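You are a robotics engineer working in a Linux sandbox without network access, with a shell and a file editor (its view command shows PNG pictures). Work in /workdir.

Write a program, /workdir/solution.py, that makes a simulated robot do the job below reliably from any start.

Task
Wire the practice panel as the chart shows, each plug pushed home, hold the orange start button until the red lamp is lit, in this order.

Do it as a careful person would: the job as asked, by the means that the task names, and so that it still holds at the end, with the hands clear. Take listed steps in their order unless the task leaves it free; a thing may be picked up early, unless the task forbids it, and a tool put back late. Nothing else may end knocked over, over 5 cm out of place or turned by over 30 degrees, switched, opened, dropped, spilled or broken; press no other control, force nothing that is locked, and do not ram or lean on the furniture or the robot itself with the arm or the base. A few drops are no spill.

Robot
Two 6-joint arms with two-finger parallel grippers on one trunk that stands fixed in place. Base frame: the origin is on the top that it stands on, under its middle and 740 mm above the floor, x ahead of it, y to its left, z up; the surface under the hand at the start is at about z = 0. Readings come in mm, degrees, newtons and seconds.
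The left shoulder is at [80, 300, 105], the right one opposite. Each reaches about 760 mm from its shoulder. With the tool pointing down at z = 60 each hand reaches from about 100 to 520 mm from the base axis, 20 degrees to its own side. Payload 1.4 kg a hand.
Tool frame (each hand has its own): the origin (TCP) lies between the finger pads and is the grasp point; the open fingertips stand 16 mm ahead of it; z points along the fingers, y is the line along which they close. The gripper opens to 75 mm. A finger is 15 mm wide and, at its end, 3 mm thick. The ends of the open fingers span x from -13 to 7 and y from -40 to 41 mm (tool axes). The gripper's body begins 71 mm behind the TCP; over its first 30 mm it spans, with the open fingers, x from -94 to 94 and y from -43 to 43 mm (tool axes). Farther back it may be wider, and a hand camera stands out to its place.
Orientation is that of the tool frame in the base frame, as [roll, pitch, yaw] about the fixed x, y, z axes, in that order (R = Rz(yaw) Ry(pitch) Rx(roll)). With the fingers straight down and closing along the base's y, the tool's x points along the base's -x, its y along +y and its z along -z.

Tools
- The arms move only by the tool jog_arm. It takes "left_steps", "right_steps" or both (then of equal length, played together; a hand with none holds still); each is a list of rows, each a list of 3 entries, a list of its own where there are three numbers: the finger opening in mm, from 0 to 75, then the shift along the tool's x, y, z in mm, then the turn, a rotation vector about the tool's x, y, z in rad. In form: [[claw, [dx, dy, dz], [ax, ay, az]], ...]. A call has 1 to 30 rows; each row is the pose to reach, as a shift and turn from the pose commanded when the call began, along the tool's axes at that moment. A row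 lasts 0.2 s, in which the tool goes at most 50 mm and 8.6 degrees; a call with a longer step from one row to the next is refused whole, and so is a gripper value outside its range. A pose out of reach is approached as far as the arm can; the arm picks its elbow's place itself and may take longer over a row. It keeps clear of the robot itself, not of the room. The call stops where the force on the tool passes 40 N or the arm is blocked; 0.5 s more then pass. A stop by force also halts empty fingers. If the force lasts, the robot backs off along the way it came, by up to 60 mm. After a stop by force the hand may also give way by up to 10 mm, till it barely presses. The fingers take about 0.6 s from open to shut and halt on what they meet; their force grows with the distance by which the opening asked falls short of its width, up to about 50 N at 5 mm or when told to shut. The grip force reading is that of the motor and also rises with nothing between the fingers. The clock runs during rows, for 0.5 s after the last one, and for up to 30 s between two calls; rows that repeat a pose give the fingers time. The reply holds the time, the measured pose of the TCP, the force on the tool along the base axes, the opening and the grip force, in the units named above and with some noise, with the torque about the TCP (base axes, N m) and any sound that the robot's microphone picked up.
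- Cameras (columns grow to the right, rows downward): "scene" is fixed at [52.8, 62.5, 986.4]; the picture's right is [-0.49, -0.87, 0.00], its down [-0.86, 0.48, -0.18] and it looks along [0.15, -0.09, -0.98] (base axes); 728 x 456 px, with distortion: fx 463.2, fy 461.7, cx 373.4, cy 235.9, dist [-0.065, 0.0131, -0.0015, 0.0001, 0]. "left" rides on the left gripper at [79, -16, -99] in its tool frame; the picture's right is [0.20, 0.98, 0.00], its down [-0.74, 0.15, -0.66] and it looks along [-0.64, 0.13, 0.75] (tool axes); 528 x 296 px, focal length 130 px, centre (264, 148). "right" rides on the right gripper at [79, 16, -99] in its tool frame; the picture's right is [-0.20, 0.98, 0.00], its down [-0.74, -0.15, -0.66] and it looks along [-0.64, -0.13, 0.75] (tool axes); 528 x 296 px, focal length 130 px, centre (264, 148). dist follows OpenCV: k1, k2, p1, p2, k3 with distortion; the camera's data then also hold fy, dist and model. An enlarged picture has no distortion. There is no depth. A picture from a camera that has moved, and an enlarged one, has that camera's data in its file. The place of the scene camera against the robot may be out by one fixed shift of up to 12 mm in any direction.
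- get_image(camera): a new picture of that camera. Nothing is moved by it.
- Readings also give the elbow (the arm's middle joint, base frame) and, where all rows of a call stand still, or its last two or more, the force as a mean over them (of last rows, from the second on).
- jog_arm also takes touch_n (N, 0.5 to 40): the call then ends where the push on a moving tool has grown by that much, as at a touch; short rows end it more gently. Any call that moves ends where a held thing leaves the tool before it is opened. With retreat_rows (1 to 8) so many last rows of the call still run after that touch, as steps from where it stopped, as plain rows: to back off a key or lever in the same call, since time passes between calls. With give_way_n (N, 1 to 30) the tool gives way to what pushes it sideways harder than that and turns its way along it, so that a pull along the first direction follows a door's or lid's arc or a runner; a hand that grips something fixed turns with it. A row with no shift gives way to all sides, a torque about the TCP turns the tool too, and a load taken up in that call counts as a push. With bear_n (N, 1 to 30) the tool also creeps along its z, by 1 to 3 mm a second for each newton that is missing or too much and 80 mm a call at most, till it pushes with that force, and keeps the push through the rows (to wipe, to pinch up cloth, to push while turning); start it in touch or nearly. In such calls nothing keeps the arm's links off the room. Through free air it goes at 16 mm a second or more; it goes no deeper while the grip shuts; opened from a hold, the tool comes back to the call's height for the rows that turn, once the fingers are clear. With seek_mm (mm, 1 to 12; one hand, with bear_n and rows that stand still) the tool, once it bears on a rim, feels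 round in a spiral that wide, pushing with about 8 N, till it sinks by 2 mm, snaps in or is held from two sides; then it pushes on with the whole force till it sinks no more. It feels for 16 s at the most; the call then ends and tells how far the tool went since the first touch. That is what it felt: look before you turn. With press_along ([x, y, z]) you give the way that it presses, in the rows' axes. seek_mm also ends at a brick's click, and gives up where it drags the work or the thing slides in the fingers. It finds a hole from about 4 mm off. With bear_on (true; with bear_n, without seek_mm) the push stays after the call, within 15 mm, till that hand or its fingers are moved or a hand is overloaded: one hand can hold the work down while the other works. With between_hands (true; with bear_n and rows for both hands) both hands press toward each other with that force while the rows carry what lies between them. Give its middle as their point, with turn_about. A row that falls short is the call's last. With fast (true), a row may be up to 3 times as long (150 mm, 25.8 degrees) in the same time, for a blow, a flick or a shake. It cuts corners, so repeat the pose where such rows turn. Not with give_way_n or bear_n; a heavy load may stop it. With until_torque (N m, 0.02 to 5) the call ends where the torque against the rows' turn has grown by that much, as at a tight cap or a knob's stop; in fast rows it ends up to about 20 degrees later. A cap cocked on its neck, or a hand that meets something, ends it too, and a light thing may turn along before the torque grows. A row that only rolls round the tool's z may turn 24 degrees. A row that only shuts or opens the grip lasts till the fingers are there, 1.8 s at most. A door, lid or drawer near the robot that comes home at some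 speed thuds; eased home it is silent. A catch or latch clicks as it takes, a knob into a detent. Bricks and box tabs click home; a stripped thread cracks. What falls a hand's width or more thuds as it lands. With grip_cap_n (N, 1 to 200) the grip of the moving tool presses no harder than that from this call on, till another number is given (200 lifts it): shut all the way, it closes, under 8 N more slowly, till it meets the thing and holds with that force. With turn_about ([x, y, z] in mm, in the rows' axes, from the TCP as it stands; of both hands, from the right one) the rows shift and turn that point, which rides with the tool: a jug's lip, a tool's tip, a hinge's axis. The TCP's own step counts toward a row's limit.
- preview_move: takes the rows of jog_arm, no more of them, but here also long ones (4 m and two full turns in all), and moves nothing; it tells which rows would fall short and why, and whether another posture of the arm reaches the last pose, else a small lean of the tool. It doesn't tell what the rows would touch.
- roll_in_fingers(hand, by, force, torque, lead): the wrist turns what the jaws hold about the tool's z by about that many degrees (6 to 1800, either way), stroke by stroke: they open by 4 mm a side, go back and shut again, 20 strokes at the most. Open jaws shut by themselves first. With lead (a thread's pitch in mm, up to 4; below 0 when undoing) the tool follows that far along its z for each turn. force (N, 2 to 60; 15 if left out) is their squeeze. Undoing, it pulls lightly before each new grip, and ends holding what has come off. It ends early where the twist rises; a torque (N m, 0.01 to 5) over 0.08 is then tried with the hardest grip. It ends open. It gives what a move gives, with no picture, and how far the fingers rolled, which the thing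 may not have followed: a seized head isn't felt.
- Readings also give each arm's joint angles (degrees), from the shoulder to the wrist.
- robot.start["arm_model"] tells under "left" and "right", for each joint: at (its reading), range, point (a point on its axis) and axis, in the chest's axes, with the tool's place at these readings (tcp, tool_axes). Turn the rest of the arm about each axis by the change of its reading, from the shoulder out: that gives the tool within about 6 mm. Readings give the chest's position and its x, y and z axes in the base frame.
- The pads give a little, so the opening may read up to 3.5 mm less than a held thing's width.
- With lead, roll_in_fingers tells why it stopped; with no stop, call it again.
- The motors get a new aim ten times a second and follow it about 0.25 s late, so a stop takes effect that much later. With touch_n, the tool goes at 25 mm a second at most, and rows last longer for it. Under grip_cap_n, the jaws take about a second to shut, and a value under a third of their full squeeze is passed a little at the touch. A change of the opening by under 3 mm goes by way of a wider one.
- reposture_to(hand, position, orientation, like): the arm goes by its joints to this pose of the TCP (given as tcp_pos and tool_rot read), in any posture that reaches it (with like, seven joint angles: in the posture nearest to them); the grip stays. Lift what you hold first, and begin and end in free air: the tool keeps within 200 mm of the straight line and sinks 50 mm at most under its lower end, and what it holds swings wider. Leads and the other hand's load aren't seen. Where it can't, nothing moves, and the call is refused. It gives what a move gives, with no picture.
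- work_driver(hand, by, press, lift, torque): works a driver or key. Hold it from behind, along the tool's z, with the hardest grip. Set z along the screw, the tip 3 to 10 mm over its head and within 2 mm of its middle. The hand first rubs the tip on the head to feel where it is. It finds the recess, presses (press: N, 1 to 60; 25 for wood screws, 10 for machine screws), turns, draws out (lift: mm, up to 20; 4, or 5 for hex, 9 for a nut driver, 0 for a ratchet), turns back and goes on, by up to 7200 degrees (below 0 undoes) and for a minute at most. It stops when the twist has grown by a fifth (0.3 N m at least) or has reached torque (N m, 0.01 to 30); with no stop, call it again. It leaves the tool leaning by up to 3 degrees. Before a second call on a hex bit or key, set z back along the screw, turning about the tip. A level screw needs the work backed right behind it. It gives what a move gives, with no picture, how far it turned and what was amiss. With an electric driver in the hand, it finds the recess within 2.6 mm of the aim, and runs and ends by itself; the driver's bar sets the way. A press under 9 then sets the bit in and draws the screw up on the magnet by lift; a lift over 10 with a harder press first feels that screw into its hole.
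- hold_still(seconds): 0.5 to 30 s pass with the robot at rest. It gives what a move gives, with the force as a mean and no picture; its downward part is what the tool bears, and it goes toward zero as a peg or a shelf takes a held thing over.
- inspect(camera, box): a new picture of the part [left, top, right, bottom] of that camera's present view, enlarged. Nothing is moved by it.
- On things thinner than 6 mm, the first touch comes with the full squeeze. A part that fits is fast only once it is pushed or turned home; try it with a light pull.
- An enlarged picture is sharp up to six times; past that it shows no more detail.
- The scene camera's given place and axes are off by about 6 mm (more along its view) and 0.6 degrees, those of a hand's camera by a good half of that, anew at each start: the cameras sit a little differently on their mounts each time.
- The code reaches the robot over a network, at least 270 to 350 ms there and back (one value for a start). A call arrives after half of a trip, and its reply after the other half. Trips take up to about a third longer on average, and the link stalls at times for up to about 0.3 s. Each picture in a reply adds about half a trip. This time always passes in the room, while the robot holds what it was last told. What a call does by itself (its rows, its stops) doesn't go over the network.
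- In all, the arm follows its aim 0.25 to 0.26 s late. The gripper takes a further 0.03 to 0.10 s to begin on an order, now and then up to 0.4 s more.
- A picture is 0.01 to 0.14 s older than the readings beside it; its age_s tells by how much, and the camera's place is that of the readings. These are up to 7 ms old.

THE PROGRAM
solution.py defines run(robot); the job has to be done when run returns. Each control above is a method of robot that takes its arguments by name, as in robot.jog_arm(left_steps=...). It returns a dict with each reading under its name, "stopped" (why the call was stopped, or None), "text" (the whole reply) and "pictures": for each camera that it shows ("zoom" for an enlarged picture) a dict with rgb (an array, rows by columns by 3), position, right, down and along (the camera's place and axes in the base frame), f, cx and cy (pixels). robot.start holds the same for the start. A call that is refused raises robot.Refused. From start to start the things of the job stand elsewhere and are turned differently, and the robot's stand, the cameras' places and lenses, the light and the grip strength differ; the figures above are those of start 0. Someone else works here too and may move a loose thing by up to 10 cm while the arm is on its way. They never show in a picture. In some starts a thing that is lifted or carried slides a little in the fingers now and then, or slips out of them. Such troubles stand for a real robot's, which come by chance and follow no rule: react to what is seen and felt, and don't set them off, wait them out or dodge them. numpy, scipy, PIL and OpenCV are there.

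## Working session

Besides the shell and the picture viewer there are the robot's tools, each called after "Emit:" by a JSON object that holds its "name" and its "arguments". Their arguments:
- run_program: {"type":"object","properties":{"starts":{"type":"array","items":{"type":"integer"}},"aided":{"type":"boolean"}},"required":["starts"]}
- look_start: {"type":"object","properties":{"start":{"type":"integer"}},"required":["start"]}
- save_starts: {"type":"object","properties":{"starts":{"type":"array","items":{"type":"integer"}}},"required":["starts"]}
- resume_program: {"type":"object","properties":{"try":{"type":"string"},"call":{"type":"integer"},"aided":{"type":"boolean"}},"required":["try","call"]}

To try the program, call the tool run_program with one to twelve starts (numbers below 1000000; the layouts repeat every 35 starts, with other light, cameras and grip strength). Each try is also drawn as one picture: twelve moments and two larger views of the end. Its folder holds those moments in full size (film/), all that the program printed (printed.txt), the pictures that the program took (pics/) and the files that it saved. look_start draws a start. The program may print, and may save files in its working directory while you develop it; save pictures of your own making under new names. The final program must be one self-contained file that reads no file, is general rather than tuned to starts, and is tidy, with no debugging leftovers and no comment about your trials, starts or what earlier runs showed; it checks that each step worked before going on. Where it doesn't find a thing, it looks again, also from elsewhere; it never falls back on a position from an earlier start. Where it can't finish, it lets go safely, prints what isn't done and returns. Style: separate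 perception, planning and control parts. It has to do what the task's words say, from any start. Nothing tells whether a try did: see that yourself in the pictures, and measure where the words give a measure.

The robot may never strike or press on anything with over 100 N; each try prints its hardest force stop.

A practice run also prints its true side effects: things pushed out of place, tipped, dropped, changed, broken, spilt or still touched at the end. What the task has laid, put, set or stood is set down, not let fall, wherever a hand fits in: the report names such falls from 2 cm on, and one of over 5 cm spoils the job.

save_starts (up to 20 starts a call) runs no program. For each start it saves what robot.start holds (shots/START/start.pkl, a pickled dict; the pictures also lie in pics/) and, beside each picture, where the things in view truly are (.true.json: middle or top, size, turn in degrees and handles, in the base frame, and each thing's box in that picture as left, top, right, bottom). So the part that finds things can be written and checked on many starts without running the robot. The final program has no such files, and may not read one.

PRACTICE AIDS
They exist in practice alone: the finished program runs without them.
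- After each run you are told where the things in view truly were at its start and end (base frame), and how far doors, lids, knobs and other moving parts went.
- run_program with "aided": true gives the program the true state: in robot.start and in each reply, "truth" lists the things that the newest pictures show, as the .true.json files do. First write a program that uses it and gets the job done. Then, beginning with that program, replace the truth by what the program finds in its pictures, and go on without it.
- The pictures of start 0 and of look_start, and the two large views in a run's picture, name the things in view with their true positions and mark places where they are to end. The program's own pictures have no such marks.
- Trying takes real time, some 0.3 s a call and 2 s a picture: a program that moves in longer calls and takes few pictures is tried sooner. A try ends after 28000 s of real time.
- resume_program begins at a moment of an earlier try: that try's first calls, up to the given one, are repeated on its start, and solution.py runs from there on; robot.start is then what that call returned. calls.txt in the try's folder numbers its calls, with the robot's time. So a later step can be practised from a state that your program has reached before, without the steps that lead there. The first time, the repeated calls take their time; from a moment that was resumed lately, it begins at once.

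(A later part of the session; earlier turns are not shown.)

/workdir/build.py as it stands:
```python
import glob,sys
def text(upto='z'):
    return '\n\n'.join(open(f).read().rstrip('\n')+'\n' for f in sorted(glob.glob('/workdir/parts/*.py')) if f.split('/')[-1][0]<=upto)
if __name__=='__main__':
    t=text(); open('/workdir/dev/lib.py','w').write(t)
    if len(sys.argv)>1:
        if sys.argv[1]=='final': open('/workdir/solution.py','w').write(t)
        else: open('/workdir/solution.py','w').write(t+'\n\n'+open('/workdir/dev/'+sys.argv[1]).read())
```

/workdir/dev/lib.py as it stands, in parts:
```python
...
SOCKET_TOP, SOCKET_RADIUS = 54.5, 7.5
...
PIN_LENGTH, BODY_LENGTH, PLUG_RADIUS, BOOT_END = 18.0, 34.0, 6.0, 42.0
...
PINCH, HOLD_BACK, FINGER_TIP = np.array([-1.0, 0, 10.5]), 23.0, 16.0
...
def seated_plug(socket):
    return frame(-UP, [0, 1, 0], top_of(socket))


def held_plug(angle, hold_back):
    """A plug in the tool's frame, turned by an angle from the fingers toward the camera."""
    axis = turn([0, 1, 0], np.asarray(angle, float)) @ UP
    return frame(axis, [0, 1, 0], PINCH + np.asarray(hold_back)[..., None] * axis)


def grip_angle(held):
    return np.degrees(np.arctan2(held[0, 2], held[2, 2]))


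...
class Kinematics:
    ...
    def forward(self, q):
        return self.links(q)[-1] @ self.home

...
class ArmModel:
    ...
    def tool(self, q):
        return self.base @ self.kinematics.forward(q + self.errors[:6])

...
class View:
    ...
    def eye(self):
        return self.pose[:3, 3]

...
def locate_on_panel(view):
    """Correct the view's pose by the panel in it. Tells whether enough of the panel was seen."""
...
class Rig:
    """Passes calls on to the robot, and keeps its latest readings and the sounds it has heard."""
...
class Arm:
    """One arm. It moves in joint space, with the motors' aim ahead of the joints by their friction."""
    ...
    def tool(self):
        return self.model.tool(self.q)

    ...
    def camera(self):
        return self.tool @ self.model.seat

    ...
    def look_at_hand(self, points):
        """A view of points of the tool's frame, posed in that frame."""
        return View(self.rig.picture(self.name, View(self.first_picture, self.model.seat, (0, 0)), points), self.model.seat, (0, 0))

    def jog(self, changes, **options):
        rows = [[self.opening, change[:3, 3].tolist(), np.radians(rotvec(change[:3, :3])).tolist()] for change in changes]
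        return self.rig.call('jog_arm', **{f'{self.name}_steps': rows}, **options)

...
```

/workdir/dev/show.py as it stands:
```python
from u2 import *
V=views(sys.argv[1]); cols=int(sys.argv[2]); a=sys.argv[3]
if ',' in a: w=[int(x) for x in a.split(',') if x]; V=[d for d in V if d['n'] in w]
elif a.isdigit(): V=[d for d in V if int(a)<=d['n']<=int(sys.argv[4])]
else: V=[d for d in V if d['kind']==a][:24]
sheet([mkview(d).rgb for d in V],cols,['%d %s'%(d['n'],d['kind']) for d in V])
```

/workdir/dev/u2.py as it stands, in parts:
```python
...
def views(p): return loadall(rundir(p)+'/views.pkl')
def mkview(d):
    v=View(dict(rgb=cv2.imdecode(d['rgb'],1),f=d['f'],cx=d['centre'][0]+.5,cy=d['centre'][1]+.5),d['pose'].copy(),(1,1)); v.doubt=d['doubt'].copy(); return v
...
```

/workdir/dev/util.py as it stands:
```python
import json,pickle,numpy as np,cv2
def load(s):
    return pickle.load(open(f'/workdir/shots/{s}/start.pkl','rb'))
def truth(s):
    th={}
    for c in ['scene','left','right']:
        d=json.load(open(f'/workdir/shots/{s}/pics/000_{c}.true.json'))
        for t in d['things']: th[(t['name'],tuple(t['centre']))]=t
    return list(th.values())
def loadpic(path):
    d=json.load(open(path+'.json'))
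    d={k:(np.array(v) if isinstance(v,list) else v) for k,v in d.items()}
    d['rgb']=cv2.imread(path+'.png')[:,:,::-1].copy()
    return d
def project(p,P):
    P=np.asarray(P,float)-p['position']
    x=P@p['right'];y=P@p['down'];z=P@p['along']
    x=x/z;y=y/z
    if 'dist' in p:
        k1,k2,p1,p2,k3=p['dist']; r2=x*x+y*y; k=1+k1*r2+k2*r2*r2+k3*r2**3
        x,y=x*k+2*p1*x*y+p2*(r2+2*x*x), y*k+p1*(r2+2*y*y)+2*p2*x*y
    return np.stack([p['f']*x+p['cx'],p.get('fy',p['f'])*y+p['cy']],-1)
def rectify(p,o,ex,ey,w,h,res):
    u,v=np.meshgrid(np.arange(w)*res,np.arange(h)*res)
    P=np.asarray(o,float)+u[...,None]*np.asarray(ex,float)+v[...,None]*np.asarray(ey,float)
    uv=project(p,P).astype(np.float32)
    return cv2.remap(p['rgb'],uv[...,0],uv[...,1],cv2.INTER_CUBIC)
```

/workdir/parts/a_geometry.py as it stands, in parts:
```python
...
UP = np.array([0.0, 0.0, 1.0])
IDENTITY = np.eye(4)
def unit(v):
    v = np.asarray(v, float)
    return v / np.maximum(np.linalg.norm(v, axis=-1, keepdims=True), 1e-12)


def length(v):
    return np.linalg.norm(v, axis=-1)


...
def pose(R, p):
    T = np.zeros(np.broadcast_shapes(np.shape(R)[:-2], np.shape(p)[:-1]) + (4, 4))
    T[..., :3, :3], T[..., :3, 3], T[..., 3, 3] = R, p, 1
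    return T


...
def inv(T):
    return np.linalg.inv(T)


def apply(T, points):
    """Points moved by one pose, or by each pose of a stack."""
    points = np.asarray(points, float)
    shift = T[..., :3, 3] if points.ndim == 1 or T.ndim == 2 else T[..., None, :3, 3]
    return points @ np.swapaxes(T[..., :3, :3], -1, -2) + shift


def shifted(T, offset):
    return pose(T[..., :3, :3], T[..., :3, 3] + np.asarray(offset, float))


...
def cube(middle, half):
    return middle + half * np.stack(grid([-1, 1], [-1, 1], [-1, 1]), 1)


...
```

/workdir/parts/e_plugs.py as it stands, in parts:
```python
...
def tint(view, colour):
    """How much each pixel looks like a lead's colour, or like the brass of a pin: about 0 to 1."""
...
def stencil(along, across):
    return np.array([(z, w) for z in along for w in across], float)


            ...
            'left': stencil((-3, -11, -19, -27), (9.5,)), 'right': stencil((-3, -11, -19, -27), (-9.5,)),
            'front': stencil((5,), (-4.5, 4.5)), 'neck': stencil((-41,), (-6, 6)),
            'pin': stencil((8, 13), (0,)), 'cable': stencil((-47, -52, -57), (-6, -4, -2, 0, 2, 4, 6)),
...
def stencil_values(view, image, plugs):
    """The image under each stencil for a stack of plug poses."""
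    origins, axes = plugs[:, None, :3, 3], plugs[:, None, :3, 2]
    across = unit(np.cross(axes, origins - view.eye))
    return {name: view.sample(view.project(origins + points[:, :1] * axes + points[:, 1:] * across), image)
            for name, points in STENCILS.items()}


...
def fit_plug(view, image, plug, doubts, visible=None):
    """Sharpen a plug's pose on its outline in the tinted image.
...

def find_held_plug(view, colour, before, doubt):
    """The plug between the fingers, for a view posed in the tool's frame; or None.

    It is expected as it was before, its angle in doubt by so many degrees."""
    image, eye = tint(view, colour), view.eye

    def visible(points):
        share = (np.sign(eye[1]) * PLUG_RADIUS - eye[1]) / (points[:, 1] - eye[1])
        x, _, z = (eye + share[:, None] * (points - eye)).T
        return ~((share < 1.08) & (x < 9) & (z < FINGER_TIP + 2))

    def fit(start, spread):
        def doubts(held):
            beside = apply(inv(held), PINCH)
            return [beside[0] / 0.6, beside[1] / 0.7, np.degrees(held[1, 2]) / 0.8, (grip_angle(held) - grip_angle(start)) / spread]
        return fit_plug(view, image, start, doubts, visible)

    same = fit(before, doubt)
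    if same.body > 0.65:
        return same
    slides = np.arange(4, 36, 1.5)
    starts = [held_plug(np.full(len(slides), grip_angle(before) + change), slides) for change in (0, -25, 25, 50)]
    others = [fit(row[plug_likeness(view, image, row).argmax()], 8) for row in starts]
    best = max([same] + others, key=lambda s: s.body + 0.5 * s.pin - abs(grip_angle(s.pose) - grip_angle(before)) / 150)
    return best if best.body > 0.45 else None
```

View /workdir/dev/v.png

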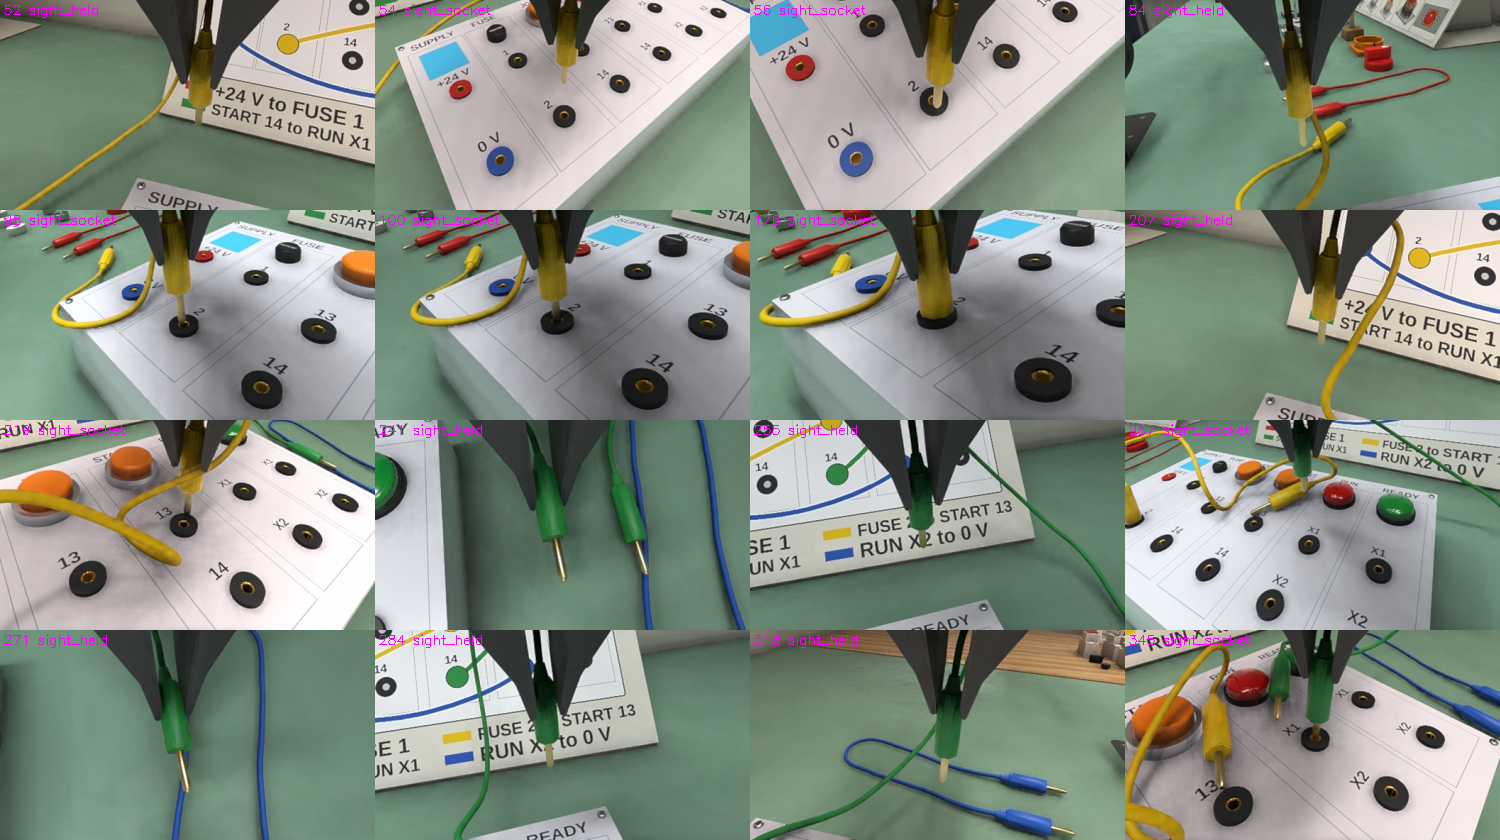

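```bash
cd /workdir
cat > dev/x2.py <<'E'
import pickle
np.set_printoptions(precision=1,suppress=True,linewidth=200)
def run(robot):
    st=pickle.load(open('/workdir/shots/8/start.pkl','rb'))
    class R: pass
    rig=Rig(robot); rig.start=dict(st)
    arm=Arm(rig,'right',np.eye(4)); rig.readings.update(robot.start)
    def show(r,tag):
        print(tag,'t %.1f'%r['time'],'pos',np.array(r['right_tcp_pos']),'rot',np.array(r['right_tool_rot']),'F',np.array(r['right_contact_force']),'T',np.round(r['right_torque'],2).tolist(),[l[:150] for l in r['text'].split('\n') if not l.startswith(('left_','right_','time','chest','stops so far'))])
    arm.opening=0.
    show(arm.jog([IDENTITY]*3),'start')
    for n in (12,18,24):
        along=arm.tool[:3,:3].T@-UP
        show(arm.jog([IDENTITY]*12,bear_n=n,press_along=along.tolist()),'bear%d'%n)
        arm.look_at_hand(cube(PINCH+[12,0,10],[36,12,30]))
    show(arm.jog([IDENTITY]*3),'end')
E
python build.py x2.py; sed -n 96,104p runs/021_start8/calls.txt
cat > dev/t14.py <<'E'
from u2 import *
# held-plug estimate against truth centre, in ray coordinates
for run in sys.argv[1:]:
  V=views(run); last=None; rows=[]
  for i,d in enumerate(V[:-1]):
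    if d['kind'] not in('line_up','plug_in') and d['kind']!='sight_socket': continue
    nx=V[i+1]
    if nx.get('held') is None or nx['arm']!=d['arm'] or nx['kind']!=d['kind']: continue
    v=mkview(d)
    if not locate_on_panel(v): continue
    est=v.pose@inv(d['seat'])@nx['held']; c=apply(est,[0,0,-8.])
    t=min(d['true'][d['colour']],key=lambda p:length(p[:3,3]-c),default=None)
    if t is None: continue
    tc=apply(t,[0,0,-8.]); ray=unit(c-v.eye); lat=unit(np.cross(UP,ray)); up=np.cross(ray,lat); e=c-tc
    rows.append((d['n'],d['arm'],d['colour'],e@ray,e@lat,e@up,grip_angle(nx['held']),np.degrees(np.arcsin(-t[2,2])),np.degrees(np.arcsin(-est[2,2])),c[2]))
  groups=[]
  for r in rows:
    if groups and r[0]-groups[-1][-1][0]<9: groups[-1].append(r)
    else: groups.append([r])
  for g in groups:
    a=np.array([r[3:] for r in g]); print(g[0][:3],len(g),'along/lat/up',a[:,:3].mean(0),'sd',a[:,:3].std(0),'ang',a[:,3].mean().round(1),'true tilt',a[:,4].mean().round(1),'est tilt',a[:,5].mean().round(1))
E
cd dev && python t14.py 021
```

```text
96 208.7 s jog_arm
97 210.1 s jog_arm
98 210.4 s inspect
99 213.8 s jog_arm
100 214.1 s inspect
101 231.7 s jog_arm
102 232.0 s inspect
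103 234.3 s jog_arm
104 234.7 s inspect
(54, 'left', 'yellow') 1 along/lat/up [ 3.5  0.1 -0.8] sd [0. 0. 0.] ang -4.0 true tilt 84.0 est tilt 73.0
(86, 'right', 'yellow') 30 along/lat/up [-0.8 -0.1  0.4] sd [0.4 0.3 0.2] ang 28.2 true tilt 85.3 est tilt 87.8
(209, 'left', 'yellow') 3 along/lat/up [-7.7 -0.2  0.4] sd [1.1 0.2 0.3] ang 23.9 true tilt 84.3 est tilt 87.3
(320, 'left', 'green') 36 along/lat/up [-0.6  0.1  0.6] sd [0.5 0.3 0.3] ang 22.0 true tilt 83.0 est tilt 88.5
(480, 'left', 'red') 4 along/lat/up [-7.  -0.1  0.6] sd [1.  0.6 0.4] ang 7.8 true tilt 80.5 est tilt 83.8
(584, 'left', 'red') 26 along/lat/up [-2.9 -0.1  0.5] sd [1.1 0.3 0.5] ang 23.2 true tilt 75.5 est tilt 86.9
(696, 'right', 'blue') 22 along/lat/up [-4.7 -0.1  0.4] sd [1.  0.3 0.4] ang 12.9 true tilt 82.2 est tilt 87.3
(785, 'right', 'blue') 2 along/lat/up [-4.1  0.2  0.1] sd [0.2 0.1 0.1] ang 10.6 true tilt 85.0 est tilt 86.2
```

Emit:
{"name": "resume_program", "arguments": {"try": "021_start8", "call": 100, "aided": true}}

```text
start 8: the program ran to its end; ended at 228 s after 8 calls; force stops 0; side effects: panel yellow lead b is still touched; panel yellow lead is still touched; picture: runs/022_start8/film.png
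truly, at the start (base frame, mm): red lead middle [393.0, 377.0, 3.0]; red plug middle [272.0, 378.0, 6.0], turned -79.0 degrees; red plug middle [281.0, 331.0, 6.0], turned -79.0 degrees; yellow lead middle [410.0, 294.0, 3.0]; yellow plug middle [292.0, 269.0, 6.0], turned -67.0 degrees; yellow plug middle [310.0, 225.0, 6.0], turned -67.0 degrees; green lead middle [415.0, -205.0, 3.0]; green plug middle [305.0, -186.0, 6.0], turned -90.0 degrees; green plug middle [305.0, -234.0, 6.0], turned -90.0 degrees; blue lead middle [321.0, -269.0, 3.0]; blue plug middle [206.0, -223.0, 6.0], turned -95.0 degrees; blue plug middle [202.0, -271.0, 6.0], turned -95.0 degrees; orange start button middle [333.0, -15.0, 62.0], slid to -0.0 (shut 0.0, open 4.0); red run lamp middle [333.0, -65.0, 58.0], turned -90.0 degrees; red pointer knob middle [400.0, 445.0, 16.0], turned -90.0 degrees; steel thumb nut middle [315.0, 485.0, 7.0], turned -90.0 degrees
truly, at the end (base frame, mm): red lead middle [393.0, 377.0, 3.0]; red plug middle [272.0, 378.0, 6.0], turned -79.0 degrees; red plug middle [281.0, 331.0, 6.0], turned -79.0 degrees; yellow lead middle [235.0, 157.0, 58.0]; yellow plug middle [294.0, 287.0, 6.0], turned -39.0 degrees; yellow plug middle [238.0, 87.0, 63.0], turned 15.0 degrees; green lead middle [415.0, -205.0, 3.0]; green plug middle [305.0, -186.0, 6.0], turned -90.0 degrees; green plug middle [305.0, -234.0, 6.0], turned -90.0 degrees; blue lead middle [321.0, -269.0, 3.0]; blue plug middle [202.0, -271.0, 6.0], turned -95.0 degrees; orange start button middle [333.0, -15.0, 62.0], slid to -0.0 (shut 0.0, open 4.0); red run lamp middle [333.0, -65.0, 58.0], turned -90.0 degrees; orange jog button middle [333.0, 37.0, 62.0], slid to -0.0 (shut 0.0, open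 4.0); white cam middle [245.0, 485.0, 7.0], turned -87.0 degrees; white cam middle [245.0, 545.0, 7.0], turned -102.0 degrees
truly, parts that move: orange start button slides from 0 (shut) to 4 (open) mm: -0 at the start, -0 to -0 on the way, -0 at the end; orange jog button slides from 0 (shut) to 4 (open) mm: -0 at the start, -0 to -0 on the way, -0 at the end
start t 215.7 pos [231.4  85.5 106.9] rot [ 176.    31.  -122.8] F [0.8 1.4 4.1] T [-0.13, 0.0, -0.02] ["right joints allow a turn about the tool's z of: [110.0, -130.0]"]
bear12 t 218.9 pos [230.3  85.4 100.4] rot [ 175.9   31.7 -122.8] F [ 0.2 -1.3 11. ] T [-0.15, 0.02, -0.01] ["right joints allow a turn about the tool's z of: [110.0, -130.0]"]
bear18 t 222.6 pos [229.5  84.9  93.4] rot [ 175.7   32.9 -122.9] F [-3.3 -6.8 17.8] T [-0.2, 0.03, -0.05] ["right joints allow a turn about the tool's z of: [110.0, -130.0]", 'heard: snap']
bear24 t 226.3 pos [229.1  84.5  92.1] rot [ 175.5   34.2 -123. ] F [ -4.  -10.6  23.8] T [-0.36, 0.04, -0.04] ["right joints allow a turn about the tool's z of: [110.0, -130.0]"]
end t 228.2 pos [229.1  84.5  92.1] rot [ 175.5   34.2 -123. ] F [ -4.7 -10.2  22.6] T [-0.36, 0.01, -0.05] ["right joints allow a turn about the tool's z of: [110.0, -130.0]"]
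```

```bash
cd /workdir
awk -F'[][ ]' '($2>=584 && $2<=667) || ($2>=696 && $2<=755)' runs/021_start8/printed.txt | cut -c1-130 | grep -B1 -A3 "pressed" | grep -v "^--" | head -60; cd dev; python show.py 021 4 "594,596,608,610,620,622,637,639,705,707,718,720,726,728,746,748"
```

```text
[594 1222s]   socket off [-0.   0.7  5.5] lean 0.3 ang 21.1 back 22.3 off [0.3 0.5] yaw 1.1 b0.71 p0.50
[595 1225s]   pressed: short by [-0.9  1.7  9.4] at [  7.3 127.4 104.1] F [-0.2 -0.1  8.4]
[596 1225s]   socket off [-0.2  0.9  0.9] lean 0.0 ang 21.6 back 22.2 off [0.3 0.5] yaw 1.2 b0.60 p0.42
[596 1225s]   TOUCH ang 19.5 back 23.4 off [0. 0.] yaw 0.0
[598 1228s]   socket off [ 0.4  2.1 20.1] lean 1.7 ang 19.5 back 22.5 off [0.2 0.5] yaw 1.4 b0.68 p0.72
[606 1239s]   socket off [ 0.1 -0.6  3.1] lean 3.2 ang 22.2 back 22.1 off [0.3 0.6] yaw 1.5 b0.68 p0.58
[607 1242s]   pressed: short by [ 2.7 -1.2  8.5] at [ 13.2 122.2 100.7] F [0.9 0.4 7.9]
[608 1242s]   socket off [ 3.8 -1.9 -3.2] lean 2.6 ang 22.2 back 22.4 off [0.4 0.5] yaw 1.0 b0.71 p0.42
[609 1259s]   ! ['the left tool went since the first touch: [-0.2, -0.4, -1.3]']
[610 1259s]   socket off [ 3.4 -1.8 -4. ] lean 2.9 ang 22.2 back 21.9 off [0.3 0.6] yaw 1.1 b0.71 p0.42
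[620 1273s]   socket off [ 0.3 -0.4  4.1] lean 3.7 ang 23.2 back 21.6 off [0.4 0.7] yaw 1.3 b0.66 p0.74
[621 1276s]   pressed: short by [ 2.3 -1.3  8.1] at [ 13.  121.9 100.8] F [0.3 0.3 7.6]
[622 1276s]   socket off [ 4.1 -2.2 -3.1] lean 1.7 ang 21.8 back 22.2 off [0.4 0.4] yaw 0.9 b0.67 p0.56
[622 1276s]   TOUCH ang 25.4 back 19.6 off [-0.  0.] yaw 0.0
[624 1279s]   socket off [ 2.3 -1.1 19.2] lean 5.3 ang 25.4 back 21.1 off [0.3 0.6] yaw 1.0 b0.54 p0.74
[635 1294s]   socket off [-0.1 -0.9  4.5] lean 0.4 ang 20.7 back 22.2 off [0.3 0.6] yaw 1.3 b0.75 p0.50
[636 1297s]   pressed: short by [ 0.  -0.5 10.5] at [  8.2 124.2 104.1] F [0.4 0.8 9.6]
[637 1297s]   socket off [ 0.7 -1.6  0.7] lean 0.9 ang 20.7 back 22.1 off [0.3 0.5] yaw 1.1 b0.65 p0.50
[638 1315s]   ! ['the left tool went since the first touch: [2.3, -1.2, -5.7]']
[639 1315s]   socket off [ 4.1 -2.  -4.9] lean 0.7 ang 22.1 back 22.2 off [0.4 0.5] yaw 1.0 b0.63 p0.37
[661 1343s]   socket off [-1.1  0.4  2.5] lean 3.9 ang 24.3 back 21.6 off [0.4 0.6] yaw 1.1 b0.66 p0.42
[665 1351s]   pressed: short by [ 2.6 -0.3  8.9] at [ 12.9 123.4 100.6] F [ 0.7 -0.9  7. ]
[666 1351s]   socket off [ 3.  -1.5 -2.5] lean 3.0 ang 24.3 back 21.6 off [0.4 0.7] yaw 1.2 b0.71 p0.42
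[666 1351s]   TOUCH ang 27.2 back 19.6 off [0. 0.] yaw 0.0
[667 1354s] SETBACK the red plug does not go into socket +24 V
[705 1424s]   socket off [0.2 0.1 2.7] lean 3.3 ang 12.7 back 24.3 off [ 0.4 -0.6] yaw -0.8 b0.73 p0.65
[706 1428s]   pressed: short by [-1.4  1.   9. ] at [-53.  -75.  103.7] F [1.9 0.2 7.7]
[707 1428s]   socket off [ 0.7  0.9 -2.4] lean 1.9 ang 12.2 back 24.4 off [ 0.5 -0.6] yaw -0.7 b0.62 p0.41
[707 1428s]   TOUCH ang 13.9 back 22.4 off [0. 0.] yaw 0.0
[709 1431s]   socket off [-0.5 -0.6 18.2] lean 4.0 ang 13.8 back 24.1 off [ 0.6 -0.5] yaw -0.6 b0.73 p0.71
[716 1440s]   socket off [ 0.2 -0.2  3.8] lean 0.4 ang 13.7 back 24.1 off [ 0.6 -0.6] yaw -0.5 b0.73 p0.71
[717 1443s]   pressed: short by [-1.3  0.7  6.7] at [-55.2 -78.3 102. ] F [ 0.2 -0.4  5.8]
[718 1443s]   socket off [ 0.   0.1 -3.9] lean 0.7 ang 13.7 back 24.2 off [ 0.6 -0.6] yaw -0.6 b0.66 p0.35
[719 1461s]   ! ['the right tool went since the first touch: [0.5, -0.7, -3.7]']
[720 1461s]   socket off [-2.4 -2.8 -7.6] lean 4.0 ang 18.4 back 23.4 off [ 0.5 -0.8] yaw -1.1 b0.66 p0.26
[726 1469s]   socket off [ 0.4 -0.   3.4] lean 1.5 ang 11.1 back 24.3 off [ 0.4 -0.6] yaw -0.8 b0.71 p0.76
[727 1473s]   pressed: short by [-0.5  1.4  8.1] at [-53.8 -78.1 103.3] F [1.1 1.  5.9]
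[728 1473s]   socket off [ 0.7  0.7 -2.9] lean 1.8 ang 11.1 back 24.3 off [ 0.4 -0.6] yaw -0.8 b0.69 p0.29
[728 1473s]   TOUCH ang 13.4 back 21.7 off [0. 0.] yaw 0.0
[730 1476s]   socket off [ 1.8  2.2 19.6] lean 1.2 ang 13.4 back 23.7 off [ 0.6 -0.6] yaw -0.6 b0.73 p0.76
[744 1493s]   socket off [-0.  -0.1  3.5] lean 0.4 ang 13.2 back 23.9 off [ 0.7 -0.6] yaw -0.6 b0.77 p0.82
[745 1497s]   pressed: short by [-1.1  0.   5.5] at [-55.5 -78.6 100.3] F [0.6 0.4 5.3]
[746 1497s]   socket off [ 0.8  0.9 -6. ] lean 3.3 ang 10.4 back 24.4 off [ 0.4 -0.6] yaw -0.8 b0.66 p0.24
[747 1515s]   ! ['the right tool went since the first touch: [-0.5, -0.4, -1.6]']
[748 1515s]   socket off [ 0.6  1.  -9.1] lean 4.1 ang 10.4 back 25.0 off [ 0.3 -0.7] yaw -0.7 b0.53 p0.18
[750 1518s]   socket off [-0.5  0.3 -8.3] lean 1.2 ang 11.9 back 24.4 off [ 0.2 -0.7] yaw -0.2 b0.53 p0.12
[751 1521s]   pressed: short by [-0.7  0.6 14.2] at [-55.4 -78.1  97.7] F [ 1.5 -0.5 12. ]
[752 1521s]   socket off [-0.6 -0.3 -8.4] lean 0.5 ang 12.7 back 24.5 off [ 0.4 -0.7] yaw -0.6 b0.62 p0.12
[753 1539s]   ! ['the right tool went since the first touch: [-0.3, -0.3, -0.4]']
[754 1539s]   socket off [-1.3 -1.3 -8.5] lean 1.0 ang 14.5 back 24.3 off [ 0.5 -0.6] yaw -0.7 b0.63 p0.18
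```

View /workdir/dev/v.png

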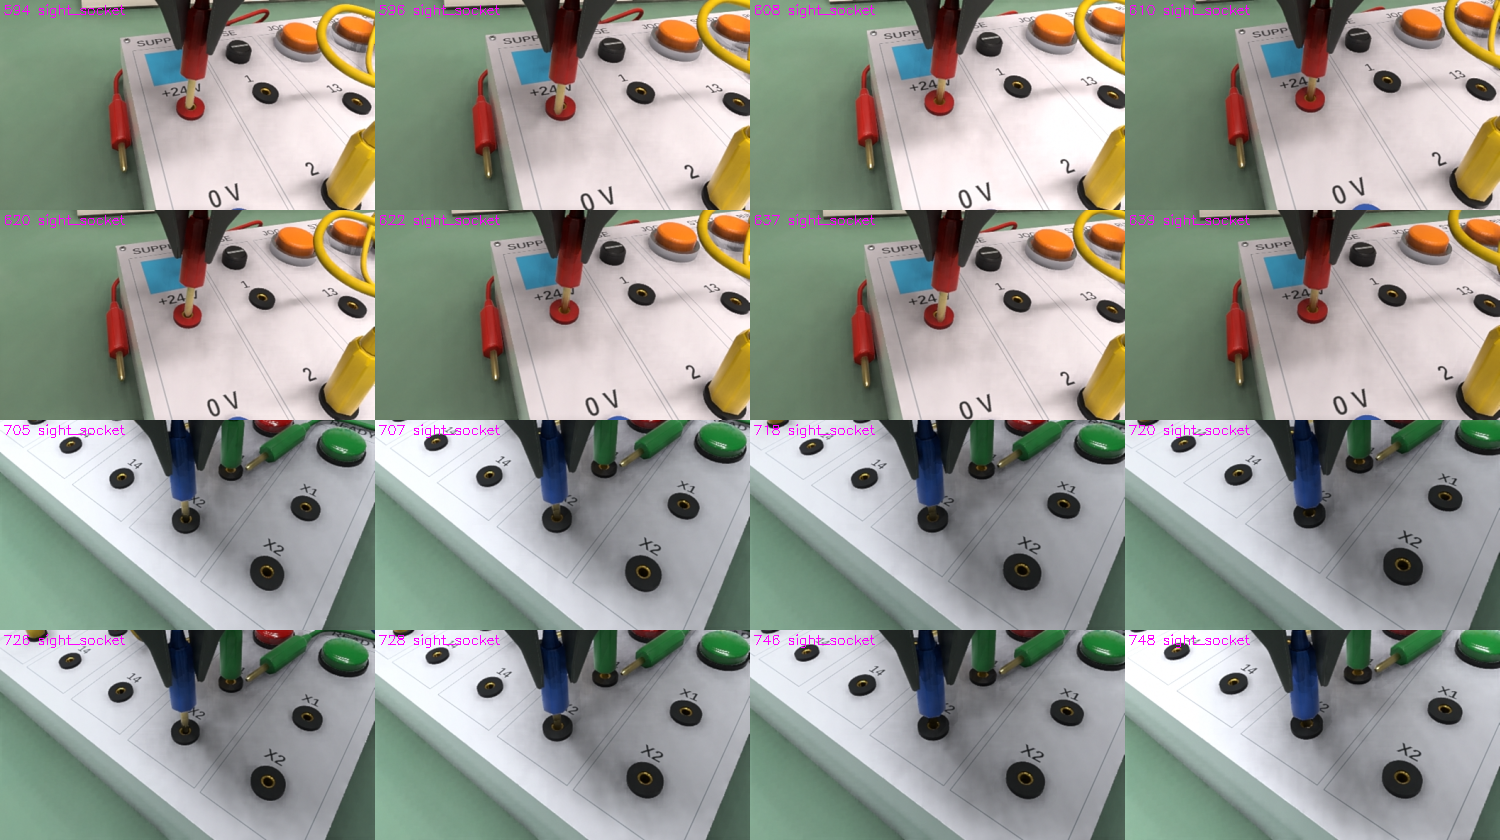

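```bash
cd /workdir && python - <<'E'
import re
p='parts/e_plugs.py'; s=open(p).read()
i=s.index('def find_held_plug')
s=s[:i]+'''def find_held_plug(view, colour, before, angle):
    """The plug between the fingers, for a view posed in the tool's frame; or None.

    It is expected where it was before. The picture tells little about its angle, so the given one is
    trusted unless another fits much better. Only the part in front of the pads is lit well enough to count."""
    image, eye = tint(view, colour), view.eye

    def fit(start, wanted, spread):
        def visible(points):
            share = (np.sign(eye[1]) * PLUG_RADIUS - eye[1]) / (points[:, 1] - eye[1])
            x, _, z = (eye + share[:, None] * (points - eye)).T
            return ~((share < 1.08) & (x < 9) & (z < FINGER_TIP + 2)) & ((points - PINCH) @ start[:3, 2] > 3)

        def doubts(held):
            beside = apply(inv(held), PINCH)
            return [beside[0] / 0.6, beside[1] / 0.7, np.degrees(held[1, 2]) / 0.8, (grip_angle(held) - wanted) / spread]
        return fit_plug(view, image, start, doubts, visible)

    def slid(wanted):
        starts = held_plug(np.full(33, wanted), np.arange(5.0, 38))
        values = stencil_values(view, image, starts)
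        return starts[(values['body'][:, :6].mean(1) - values['front'].mean(1) - 0.5 * values['rim'].mean(1)).argmax()]

    def merit(sighting):
        return sighting.body + 0.5 * sighting.pin

    best = fit(before, angle, 0.7)
    if merit(best) < 1.0:
        best = max(best, fit(slid(angle), angle, 0.7), key=merit)
    if merit(best) < 0.85:
        turned = max((fit(slid(other), other, 6) for other in (5, 25, 45, 65, 85)), key=merit)
        best = turned if merit(turned) > max(merit(best) + 0.25, 1.0) else best
    return best if merit(best) > 0.6 else None


def find_standing_plug(view, colour, socket):
    """How far a plug stands out of a socket beyond home; None if none is seen in it."""
    image, home = tint(view, colour), seated_plug(socket)

    def doubts(plug):
        return [*((plug[:2, 3] - home[:2, 3]) / 0.4), *(np.degrees(plug[:2, 2]) / 2)]
    best = max((fit_plug(view, image, shifted(home, rise * UP), doubts) for rise in (0, 5, 10)), key=lambda s: s.worth)
    return best.pose[2, 3] - SOCKET_TOP if best.worth > 0.8 else None
'''
s=s.replace("""'front': stencil((5,), (-4.5, 4.5)), 'neck': stencil((-41,), (-6, 6)),""","""'front': stencil((5,), (-4.5, 4.5)), 'rim': stencil((2.5,), (-4, 4)), 'neck': stencil((-41,), (-6, 6)),""")
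open(p,'w').write(s)
E
python build.py; cd dev; cat > t15.py <<'E'
from u2 import *
# refit held views with given prior angle
V=views('021'); 
cases={38:66,52:14,54:14,56:14,71:60,84:33,86:33,98:33,100:33,176:33,193:76,207:26,209:26,219:26,241:74,255:14,257:14,271:74,284:29,286:29,305:62,318:28,320:28,345:28,464:66,478:13,490:13,521:22,551:14,582:34,594:34,608:34,694:20,705:20,783:14}
ims=[];lab=[]
for d in V:
    if d['n'] in cases and d.get('held') is not None:
        v=mkview(d); v.pose=d['seat']; a=cases[d['n']]; out=[]
        for s0 in (23,13):
            t=time.time(); r=find_held_plug(v,d['colour'],held_plug(a,s0),a); 
            out.append('None' if r is None else 'ang %.1f back %.1f off %s b%.2f p%.2f'%(grip_angle(r.pose),(r.pose[:3,3]-PINCH)@r.pose[:3,2],apply(inv(r.pose),PINCH)[:2],r.body,r.pin))
        print(d['n'],d['colour'],a,*out,'%.2fs'%(time.time()-t),sep=' | ')
E
python t15.py
```

```text
38 | yellow | 66 | ang 66.0 back 21.5 off [0.  0.1] b0.97 p0.71 | ang 66.0 back 21.5 off [0.  0.1] b0.97 p0.71 | 0.10s
52 | yellow | 14 | ang 13.9 back 20.2 off [0.4 0.9] b0.50 p0.65 | ang 13.9 back 20.2 off [0.4 0.9] b0.50 p0.65 | 0.40s
54 | yellow | 14 | ang 14.0 back 19.5 off [0.2 1.1] b0.59 p0.41 | ang 14.0 back 19.5 off [0.2 1.1] b0.59 p0.41 | 0.40s
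56 | yellow | 14 | ang 13.7 back 19.8 off [0.5 0.8] b0.72 p0.41 | None | 0.41s
71 | yellow | 60 | ang 59.9 back 23.0 off [0.1 0.1] b0.94 p0.67 | ang 59.8 back 23.0 off [0.1 0.2] b0.94 p0.67 | 0.10s
84 | yellow | 33 | ang 33.0 back 22.2 off [ 0.1 -0.1] b0.74 p0.80 | ang 33.0 back 22.3 off [ 0.1 -0. ] b0.79 p0.85 | 0.10s
86 | yellow | 33 | ang 32.8 back 22.0 off [ 0.2 -0.1] b0.76 p0.80 | ang 32.8 back 22.0 off [ 0.2 -0.1] b0.76 p0.80 | 0.12s
98 | yellow | 33 | ang 32.9 back 22.3 off [0.2 0. ] b0.79 p0.60 | ang 32.9 back 22.3 off [ 0.3 -0. ] b0.85 p0.50 | 0.10s
100 | yellow | 33 | ang 32.9 back 22.3 off [ 0.2 -0.1] b0.80 p0.45 | ang 32.9 back 22.2 off [ 0.2 -0.2] b0.80 p0.40 | 0.11s
176 | yellow | 33 | ang 32.9 back 22.9 off [ 0.1 -0.1] b0.71 p0.10 | ang 32.9 back 22.9 off [ 0.1 -0.1] b0.71 p0.10 | 0.39s
193 | yellow | 76 | ang 76.0 back 22.9 off [-0.2 -0.1] b0.68 p0.91 | ang 76.0 back 22.9 off [-0.2 -0.1] b0.68 p0.91 | 0.11s
207 | yellow | 26 | ang 26.0 back 20.0 off [0.3 0.7] b0.65 p0.90 | ang 26.0 back 20.0 off [0.3 0.7] b0.65 p0.90 | 0.12s
209 | yellow | 26 | ang 26.0 back 20.2 off [0.2 1.2] b0.48 p0.50 | ang 26.0 back 20.2 off [0.2 1.2] b0.48 p0.50 | 0.40s
219 | yellow | 26 | ang 26.0 back 19.6 off [0.1 0.3] b0.47 p0.65 | ang 26.0 back 19.6 off [0.1 0.3] b0.47 p0.65 | 0.37s
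241 | green | 74 | ang 73.9 back 22.8 off [ 0.3 -0.1] b0.72 p0.86 | ang 73.9 back 22.8 off [ 0.3 -0. ] b0.80 p1.00 | 0.10s
255 | green | 14 | ang 14.2 back 20.3 off [ 0.3 -1.2] b0.56 p0.47 | ang 14.1 back 20.3 off [ 0.4 -1.2] b0.56 p0.35 | 0.40s
257 | green | 14 | None | None | 0.40s
271 | green | 74 | ang 51.9 back 23.5 off [ 0.2 -0.1] b0.84 p0.52 | ang 51.9 back 23.5 off [ 0.2 -0.1] b0.84 p0.52 | 0.40s
284 | green | 29 | ang 28.9 back 19.5 off [ 0.3 -1.6] b0.50 p0.47 | ang 28.9 back 19.9 off [ 0.2 -0.4] b0.41 p0.42 | 0.38s
286 | green | 29 | None | None | 0.34s
305 | green | 62 | ang 61.6 back 29.4 off [ 0.5 -0.1] b0.55 p0.78 | ang 61.6 back 29.4 off [ 0.5 -0.1] b0.55 p0.78 | 0.11s
318 | green | 28 | ang 27.9 back 29.6 off [0.4 0.2] b0.78 p0.80 | ang 27.9 back 29.6 off [0.4 0.2] b0.78 p0.80 | 0.11s
320 | green | 28 | ang 28.1 back 29.1 off [0.2 0. ] b0.44 p0.55 | ang 28.1 back 29.1 off [0.2 0. ] b0.44 p0.55 | 0.29s
345 | green | 28 | ang 27.7 back 29.2 off [0.4 0.3] b0.52 p0.45 | ang 27.7 back 29.2 off [0.4 0.3] b0.52 p0.45 | 0.36s
464 | red | 66 | ang 65.9 back 22.0 off [0.2 0. ] b0.90 p0.92 | ang 65.9 back 22.0 off [0.2 0. ] b0.90 p0.92 | 0.10s
478 | red | 13 | None | None | 0.40s
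490 | red | 13 | ang 13.0 back 19.3 off [0.4 1. ] b0.50 p0.35 | ang 13.1 back 19.4 off [0.3 0.6] b0.34 p0.59 | 0.41s
521 | red | 22 | ang 21.9 back 19.3 off [0.3 0.9] b0.41 p0.53 | None | 0.41s
551 | red | 14 | ang 14.0 back 21.2 off [0.2 0.5] b0.38 p0.53 | None | 0.40s
582 | red | 34 | ang 34.0 back 19.8 off [ 0.1 -0.1] b0.63 p0.76 | ang 34.0 back 19.8 off [ 0.1 -0.1] b0.63 p0.76 | 0.11s
594 | red | 34 | ang 24.6 back 21.5 off [0.3 0.4] b0.76 p0.74 | ang 24.6 back 21.5 off [0.3 0.4] b0.76 p0.74 | 0.41s
608 | red | 34 | ang 33.9 back 20.0 off [0.3 0.3] b0.55 p0.30 | None | 0.38s
694 | blue | 20 | ang 20.0 back 21.5 off [ 0.3 -0.9] b0.50 p0.61 | ang 20.0 back 21.5 off [ 0.3 -0.9] b0.53 p0.56 | 0.40s
705 | blue | 20 | ang 19.9 back 21.6 off [ 0.3 -0.8] b0.50 p0.50 | ang 19.9 back 21.6 off [ 0.3 -0.8] b0.50 p0.50 | 0.41s
783 | blue | 14 | ang 13.8 back 23.1 off [ 0.5 -0.7] b0.78 p0.59 | ang 13.8 back 23.1 off [ 0.5 -0.7] b0.76 p0.82 | 0.12s
```

```bash
cd /workdir && sed -i 's|return \[beside\[0\] / 0.6, beside\[1\] / 0.7, np.degrees(held\[1, 2\]) / 0.8,|return [beside[0] / SX[0], beside[1] / SX[1], np.degrees(held[1, 2]) / SX[2],|' parts/e_plugs.py && python build.py && cd dev && cat > t16.py <<'E'
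from u2 import *
import lib
V=views('021')
G=[(54,56,14),(86,176,33),(209,219,26),(257,257,14),(286,286,29),(320,440,28),(480,490,13),(523,523,22),(553,553,14),(584,666,34),(696,754,20),(785,793,14)]
prep=[]
for a,b,ang in G:
    L=[d for d in V if a<=d['n']<=b and d['kind']=='sight_socket']; L=L[::max(1,len(L)//7)]; P=[]
    for d in L:
        v=mkview(d)
        if locate_on_panel(v): P.append((d,v,v.pose.copy()))
    prep.append((a,ang,P))
for SX in ((0.6,0.7,0.8),(2,0.3,0.6),(3,0.15,0.6),(4,0.1,0.5)):
  lib.SX=SX; print(SX)
  for a,ang,P in prep:
    rows=[]
    for d,v,cam in P:
        v.pose=d['seat']; r=find_held_plug(v,d['colour'],held_plug(ang,22),ang)
        if r is None: continue
        est=cam@inv(d['seat'])@r.pose; c=apply(est,[0,0,-8.])
        t=min(d['true'][d['colour']],key=lambda p:length(p[:3,3]-c),default=None)
        if t is None: continue
        tc=apply(t,[0,0,-8.]); ray=unit(c-cam[:3,3]); lat=unit(np.cross(UP,ray)); up=np.cross(ray,lat); e=c-tc
        rows.append((e@ray,e@lat,e@up,grip_angle(r.pose),*apply(inv(r.pose),PINCH)[:2],10*r.body,10*r.pin))
    if rows: A=np.array(rows); print('  ',a,P[0][0]['arm'],P[0][0]['colour'],'%d/%d'%(len(A),len(P)),'mean',A.mean(0),'sd along %.1f'%A[:,0].std())
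E
python t16.py
```

```text
(0.6, 0.7, 0.8)
   54 left yellow 2/2 mean [-8.3 -0.3  1.5 13.9  0.3  1.   6.2  4.1] sd along 0.1
   86 right yellow 8/8 mean [-2.3 -0.   0.6 32.9  0.2 -0.1  8.3  5.4] sd along 0.3
   209 left yellow 4/4 mean [-8.7  0.   0.8 26.   0.2  0.6  5.   6.1] sd along 0.5
   320 left green 5/8 mean [-3.9  0.3  1.2 27.8  0.3  0.1  4.5  5.6] sd along 0.7
   480 left red 3/5 mean [-8.7 -0.5  0.9 13.   0.3  0.9  4.4  4.6] sd along 0.2
   523 left red 1/1 mean [-8.2 -0.4  1.2 22.1  0.2  1.   4.2  6.8] sd along 0.0
   584 left red 8/9 mean [-5.4  0.1  0.9 31.1  0.3  0.3  6.   5. ] sd along 1.3
   696 right blue 7/8 mean [-7.8  0.   0.9 19.9  0.3 -0.8  5.7  4. ] sd along 0.8
   785 right blue 1/3 mean [-6.2  0.3  0.4 14.   0.2 -0.8  4.7  4.1] sd along 0.0
(2, 0.3, 0.6)
   54 left yellow 2/2 mean [-2.5 -0.   1.1 13.9  4.2  0.2  6.4  5.3] sd along 0.4
   86 right yellow 8/8 mean [-0.7  0.   0.5 32.9  1.7  0.   7.7  5.3] sd along 0.4
   209 left yellow 4/4 mean [-6.1  0.1  0.5 26.   2.3  0.2  5.2  6.8] sd along 1.8
   320 left green 8/8 mean [-0.3  0.1  1.2 27.9  3.4 -0.1  6.2  4.8] sd along 1.1
   480 left red 5/5 mean [-2.7 -0.2  0.3 12.9  4.4  0.2  6.1  3.6] sd along 0.4
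   553 left red 1/1 mean [-5.4  0.4  0.9 13.8  4.   0.3  4.2  7.1] sd along 0.0
   584 left red 9/9 mean [-2.3 -0.   0.7 33.8  3.7  0.1  7.3  4.6] sd along 1.1
   696 right blue 8/8 mean [-2.9 -0.1  0.4 19.9  4.  -0.2  7.1  4.2] sd along 0.7
   785 right blue 3/3 mean [ 0.4  0.1 -0.3 10.2  2.7 -0.1  6.5  2.4] sd along 2.8
(3, 0.15, 0.6)
   54 left yellow 2/2 mean [-0.2 -0.   0.9 13.9  5.7  0.   7.1  6.2] sd along 0.6
   86 right yellow 8/8 mean [-0.3  0.   0.4 31.8  1.7  0.   8.   5.3] sd along 0.5
   209 left yellow 4/4 mean [-3.4 -0.   0.3 26.   4.4  0.1  5.8  7.4] sd along 2.7
   320 left green 8/8 mean [ 1.2  0.1  0.6 27.9  4.3 -0.1  6.6  5.4] sd along 1.1
   480 left red 5/5 mean [ 0.1 -0.2  0.2 13.   6.2  0.   6.7  3.9] sd along 0.5
   523 left red 1/1 mean [-0.9 -0.1  0.5 22.   5.6  0.1  5.7  6.8] sd along 0.0
   553 left red 1/1 mean [-0.2  0.2  0.5 13.8  7.5  0.   5.8  7.5] sd along 0.0
   584 left red 9/9 mean [-0.4 -0.1  0.6 33.9  5.3 -0.   7.3  5. ] sd along 1.5
   696 right blue 8/8 mean [-1.  -0.1  0.3 19.9  5.3 -0.   7.4  4.1] sd along 0.7
   785 right blue 2/3 mean [ 0.4  0.1  0.  13.9  4.4  0.   6.8  2.1] sd along 0.2
(4, 0.1, 0.5)
   54 left yellow 2/2 mean [ 0.4 -0.   0.9 14.   6.1 -0.   6.8  5.6] sd along 0.5
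   86 right yellow 8/8 mean [-0.2  0.   0.4 32.9  2.1  0.   7.7  5.6] sd along 0.3
   209 left yellow 4/4 mean [-1.7 -0.1  0.2 26.   5.8  0.   6.   7.2] sd along 1.7
   257 right green 1/1 mean [ 2.1  0.2  1.5 13.8  7.7 -0.   4.6  2.9] sd along 0.0
   286 right green 1/1 mean [-2.7  0.1  1.2 29.   7.9 -0.   4.7  2.6] sd along 0.0
   320 left green 8/8 mean [ 1.4  0.   0.7 27.9  4.5 -0.   6.5  5.3] sd along 1.1
   480 left red 4/5 mean [ 1.  -0.4  0.1 13.   6.8 -0.   7.1  4.3] sd along 0.3
   523 left red 1/1 mean [ 0.6 -0.2  0.4 22.1  6.8  0.   6.1  6.3] sd along 0.0
   553 left red 1/1 mean [ 1.5  0.2  0.4 13.8  8.6  0.   5.8  8.1] sd along 0.0
   584 left red 9/9 mean [ 0.5 -0.1  0.5 33.9  6.1 -0.   7.4  4.9] sd along 0.5
   696 right blue 8/8 mean [-0.5 -0.1  0.2 19.9  5.7  0.   7.6  4.2] sd along 0.7
   785 right blue 3/3 mean [ 0.5  0.2 -0.1 14.   4.5  0.   6.5  1.4] sd along 0.2
```

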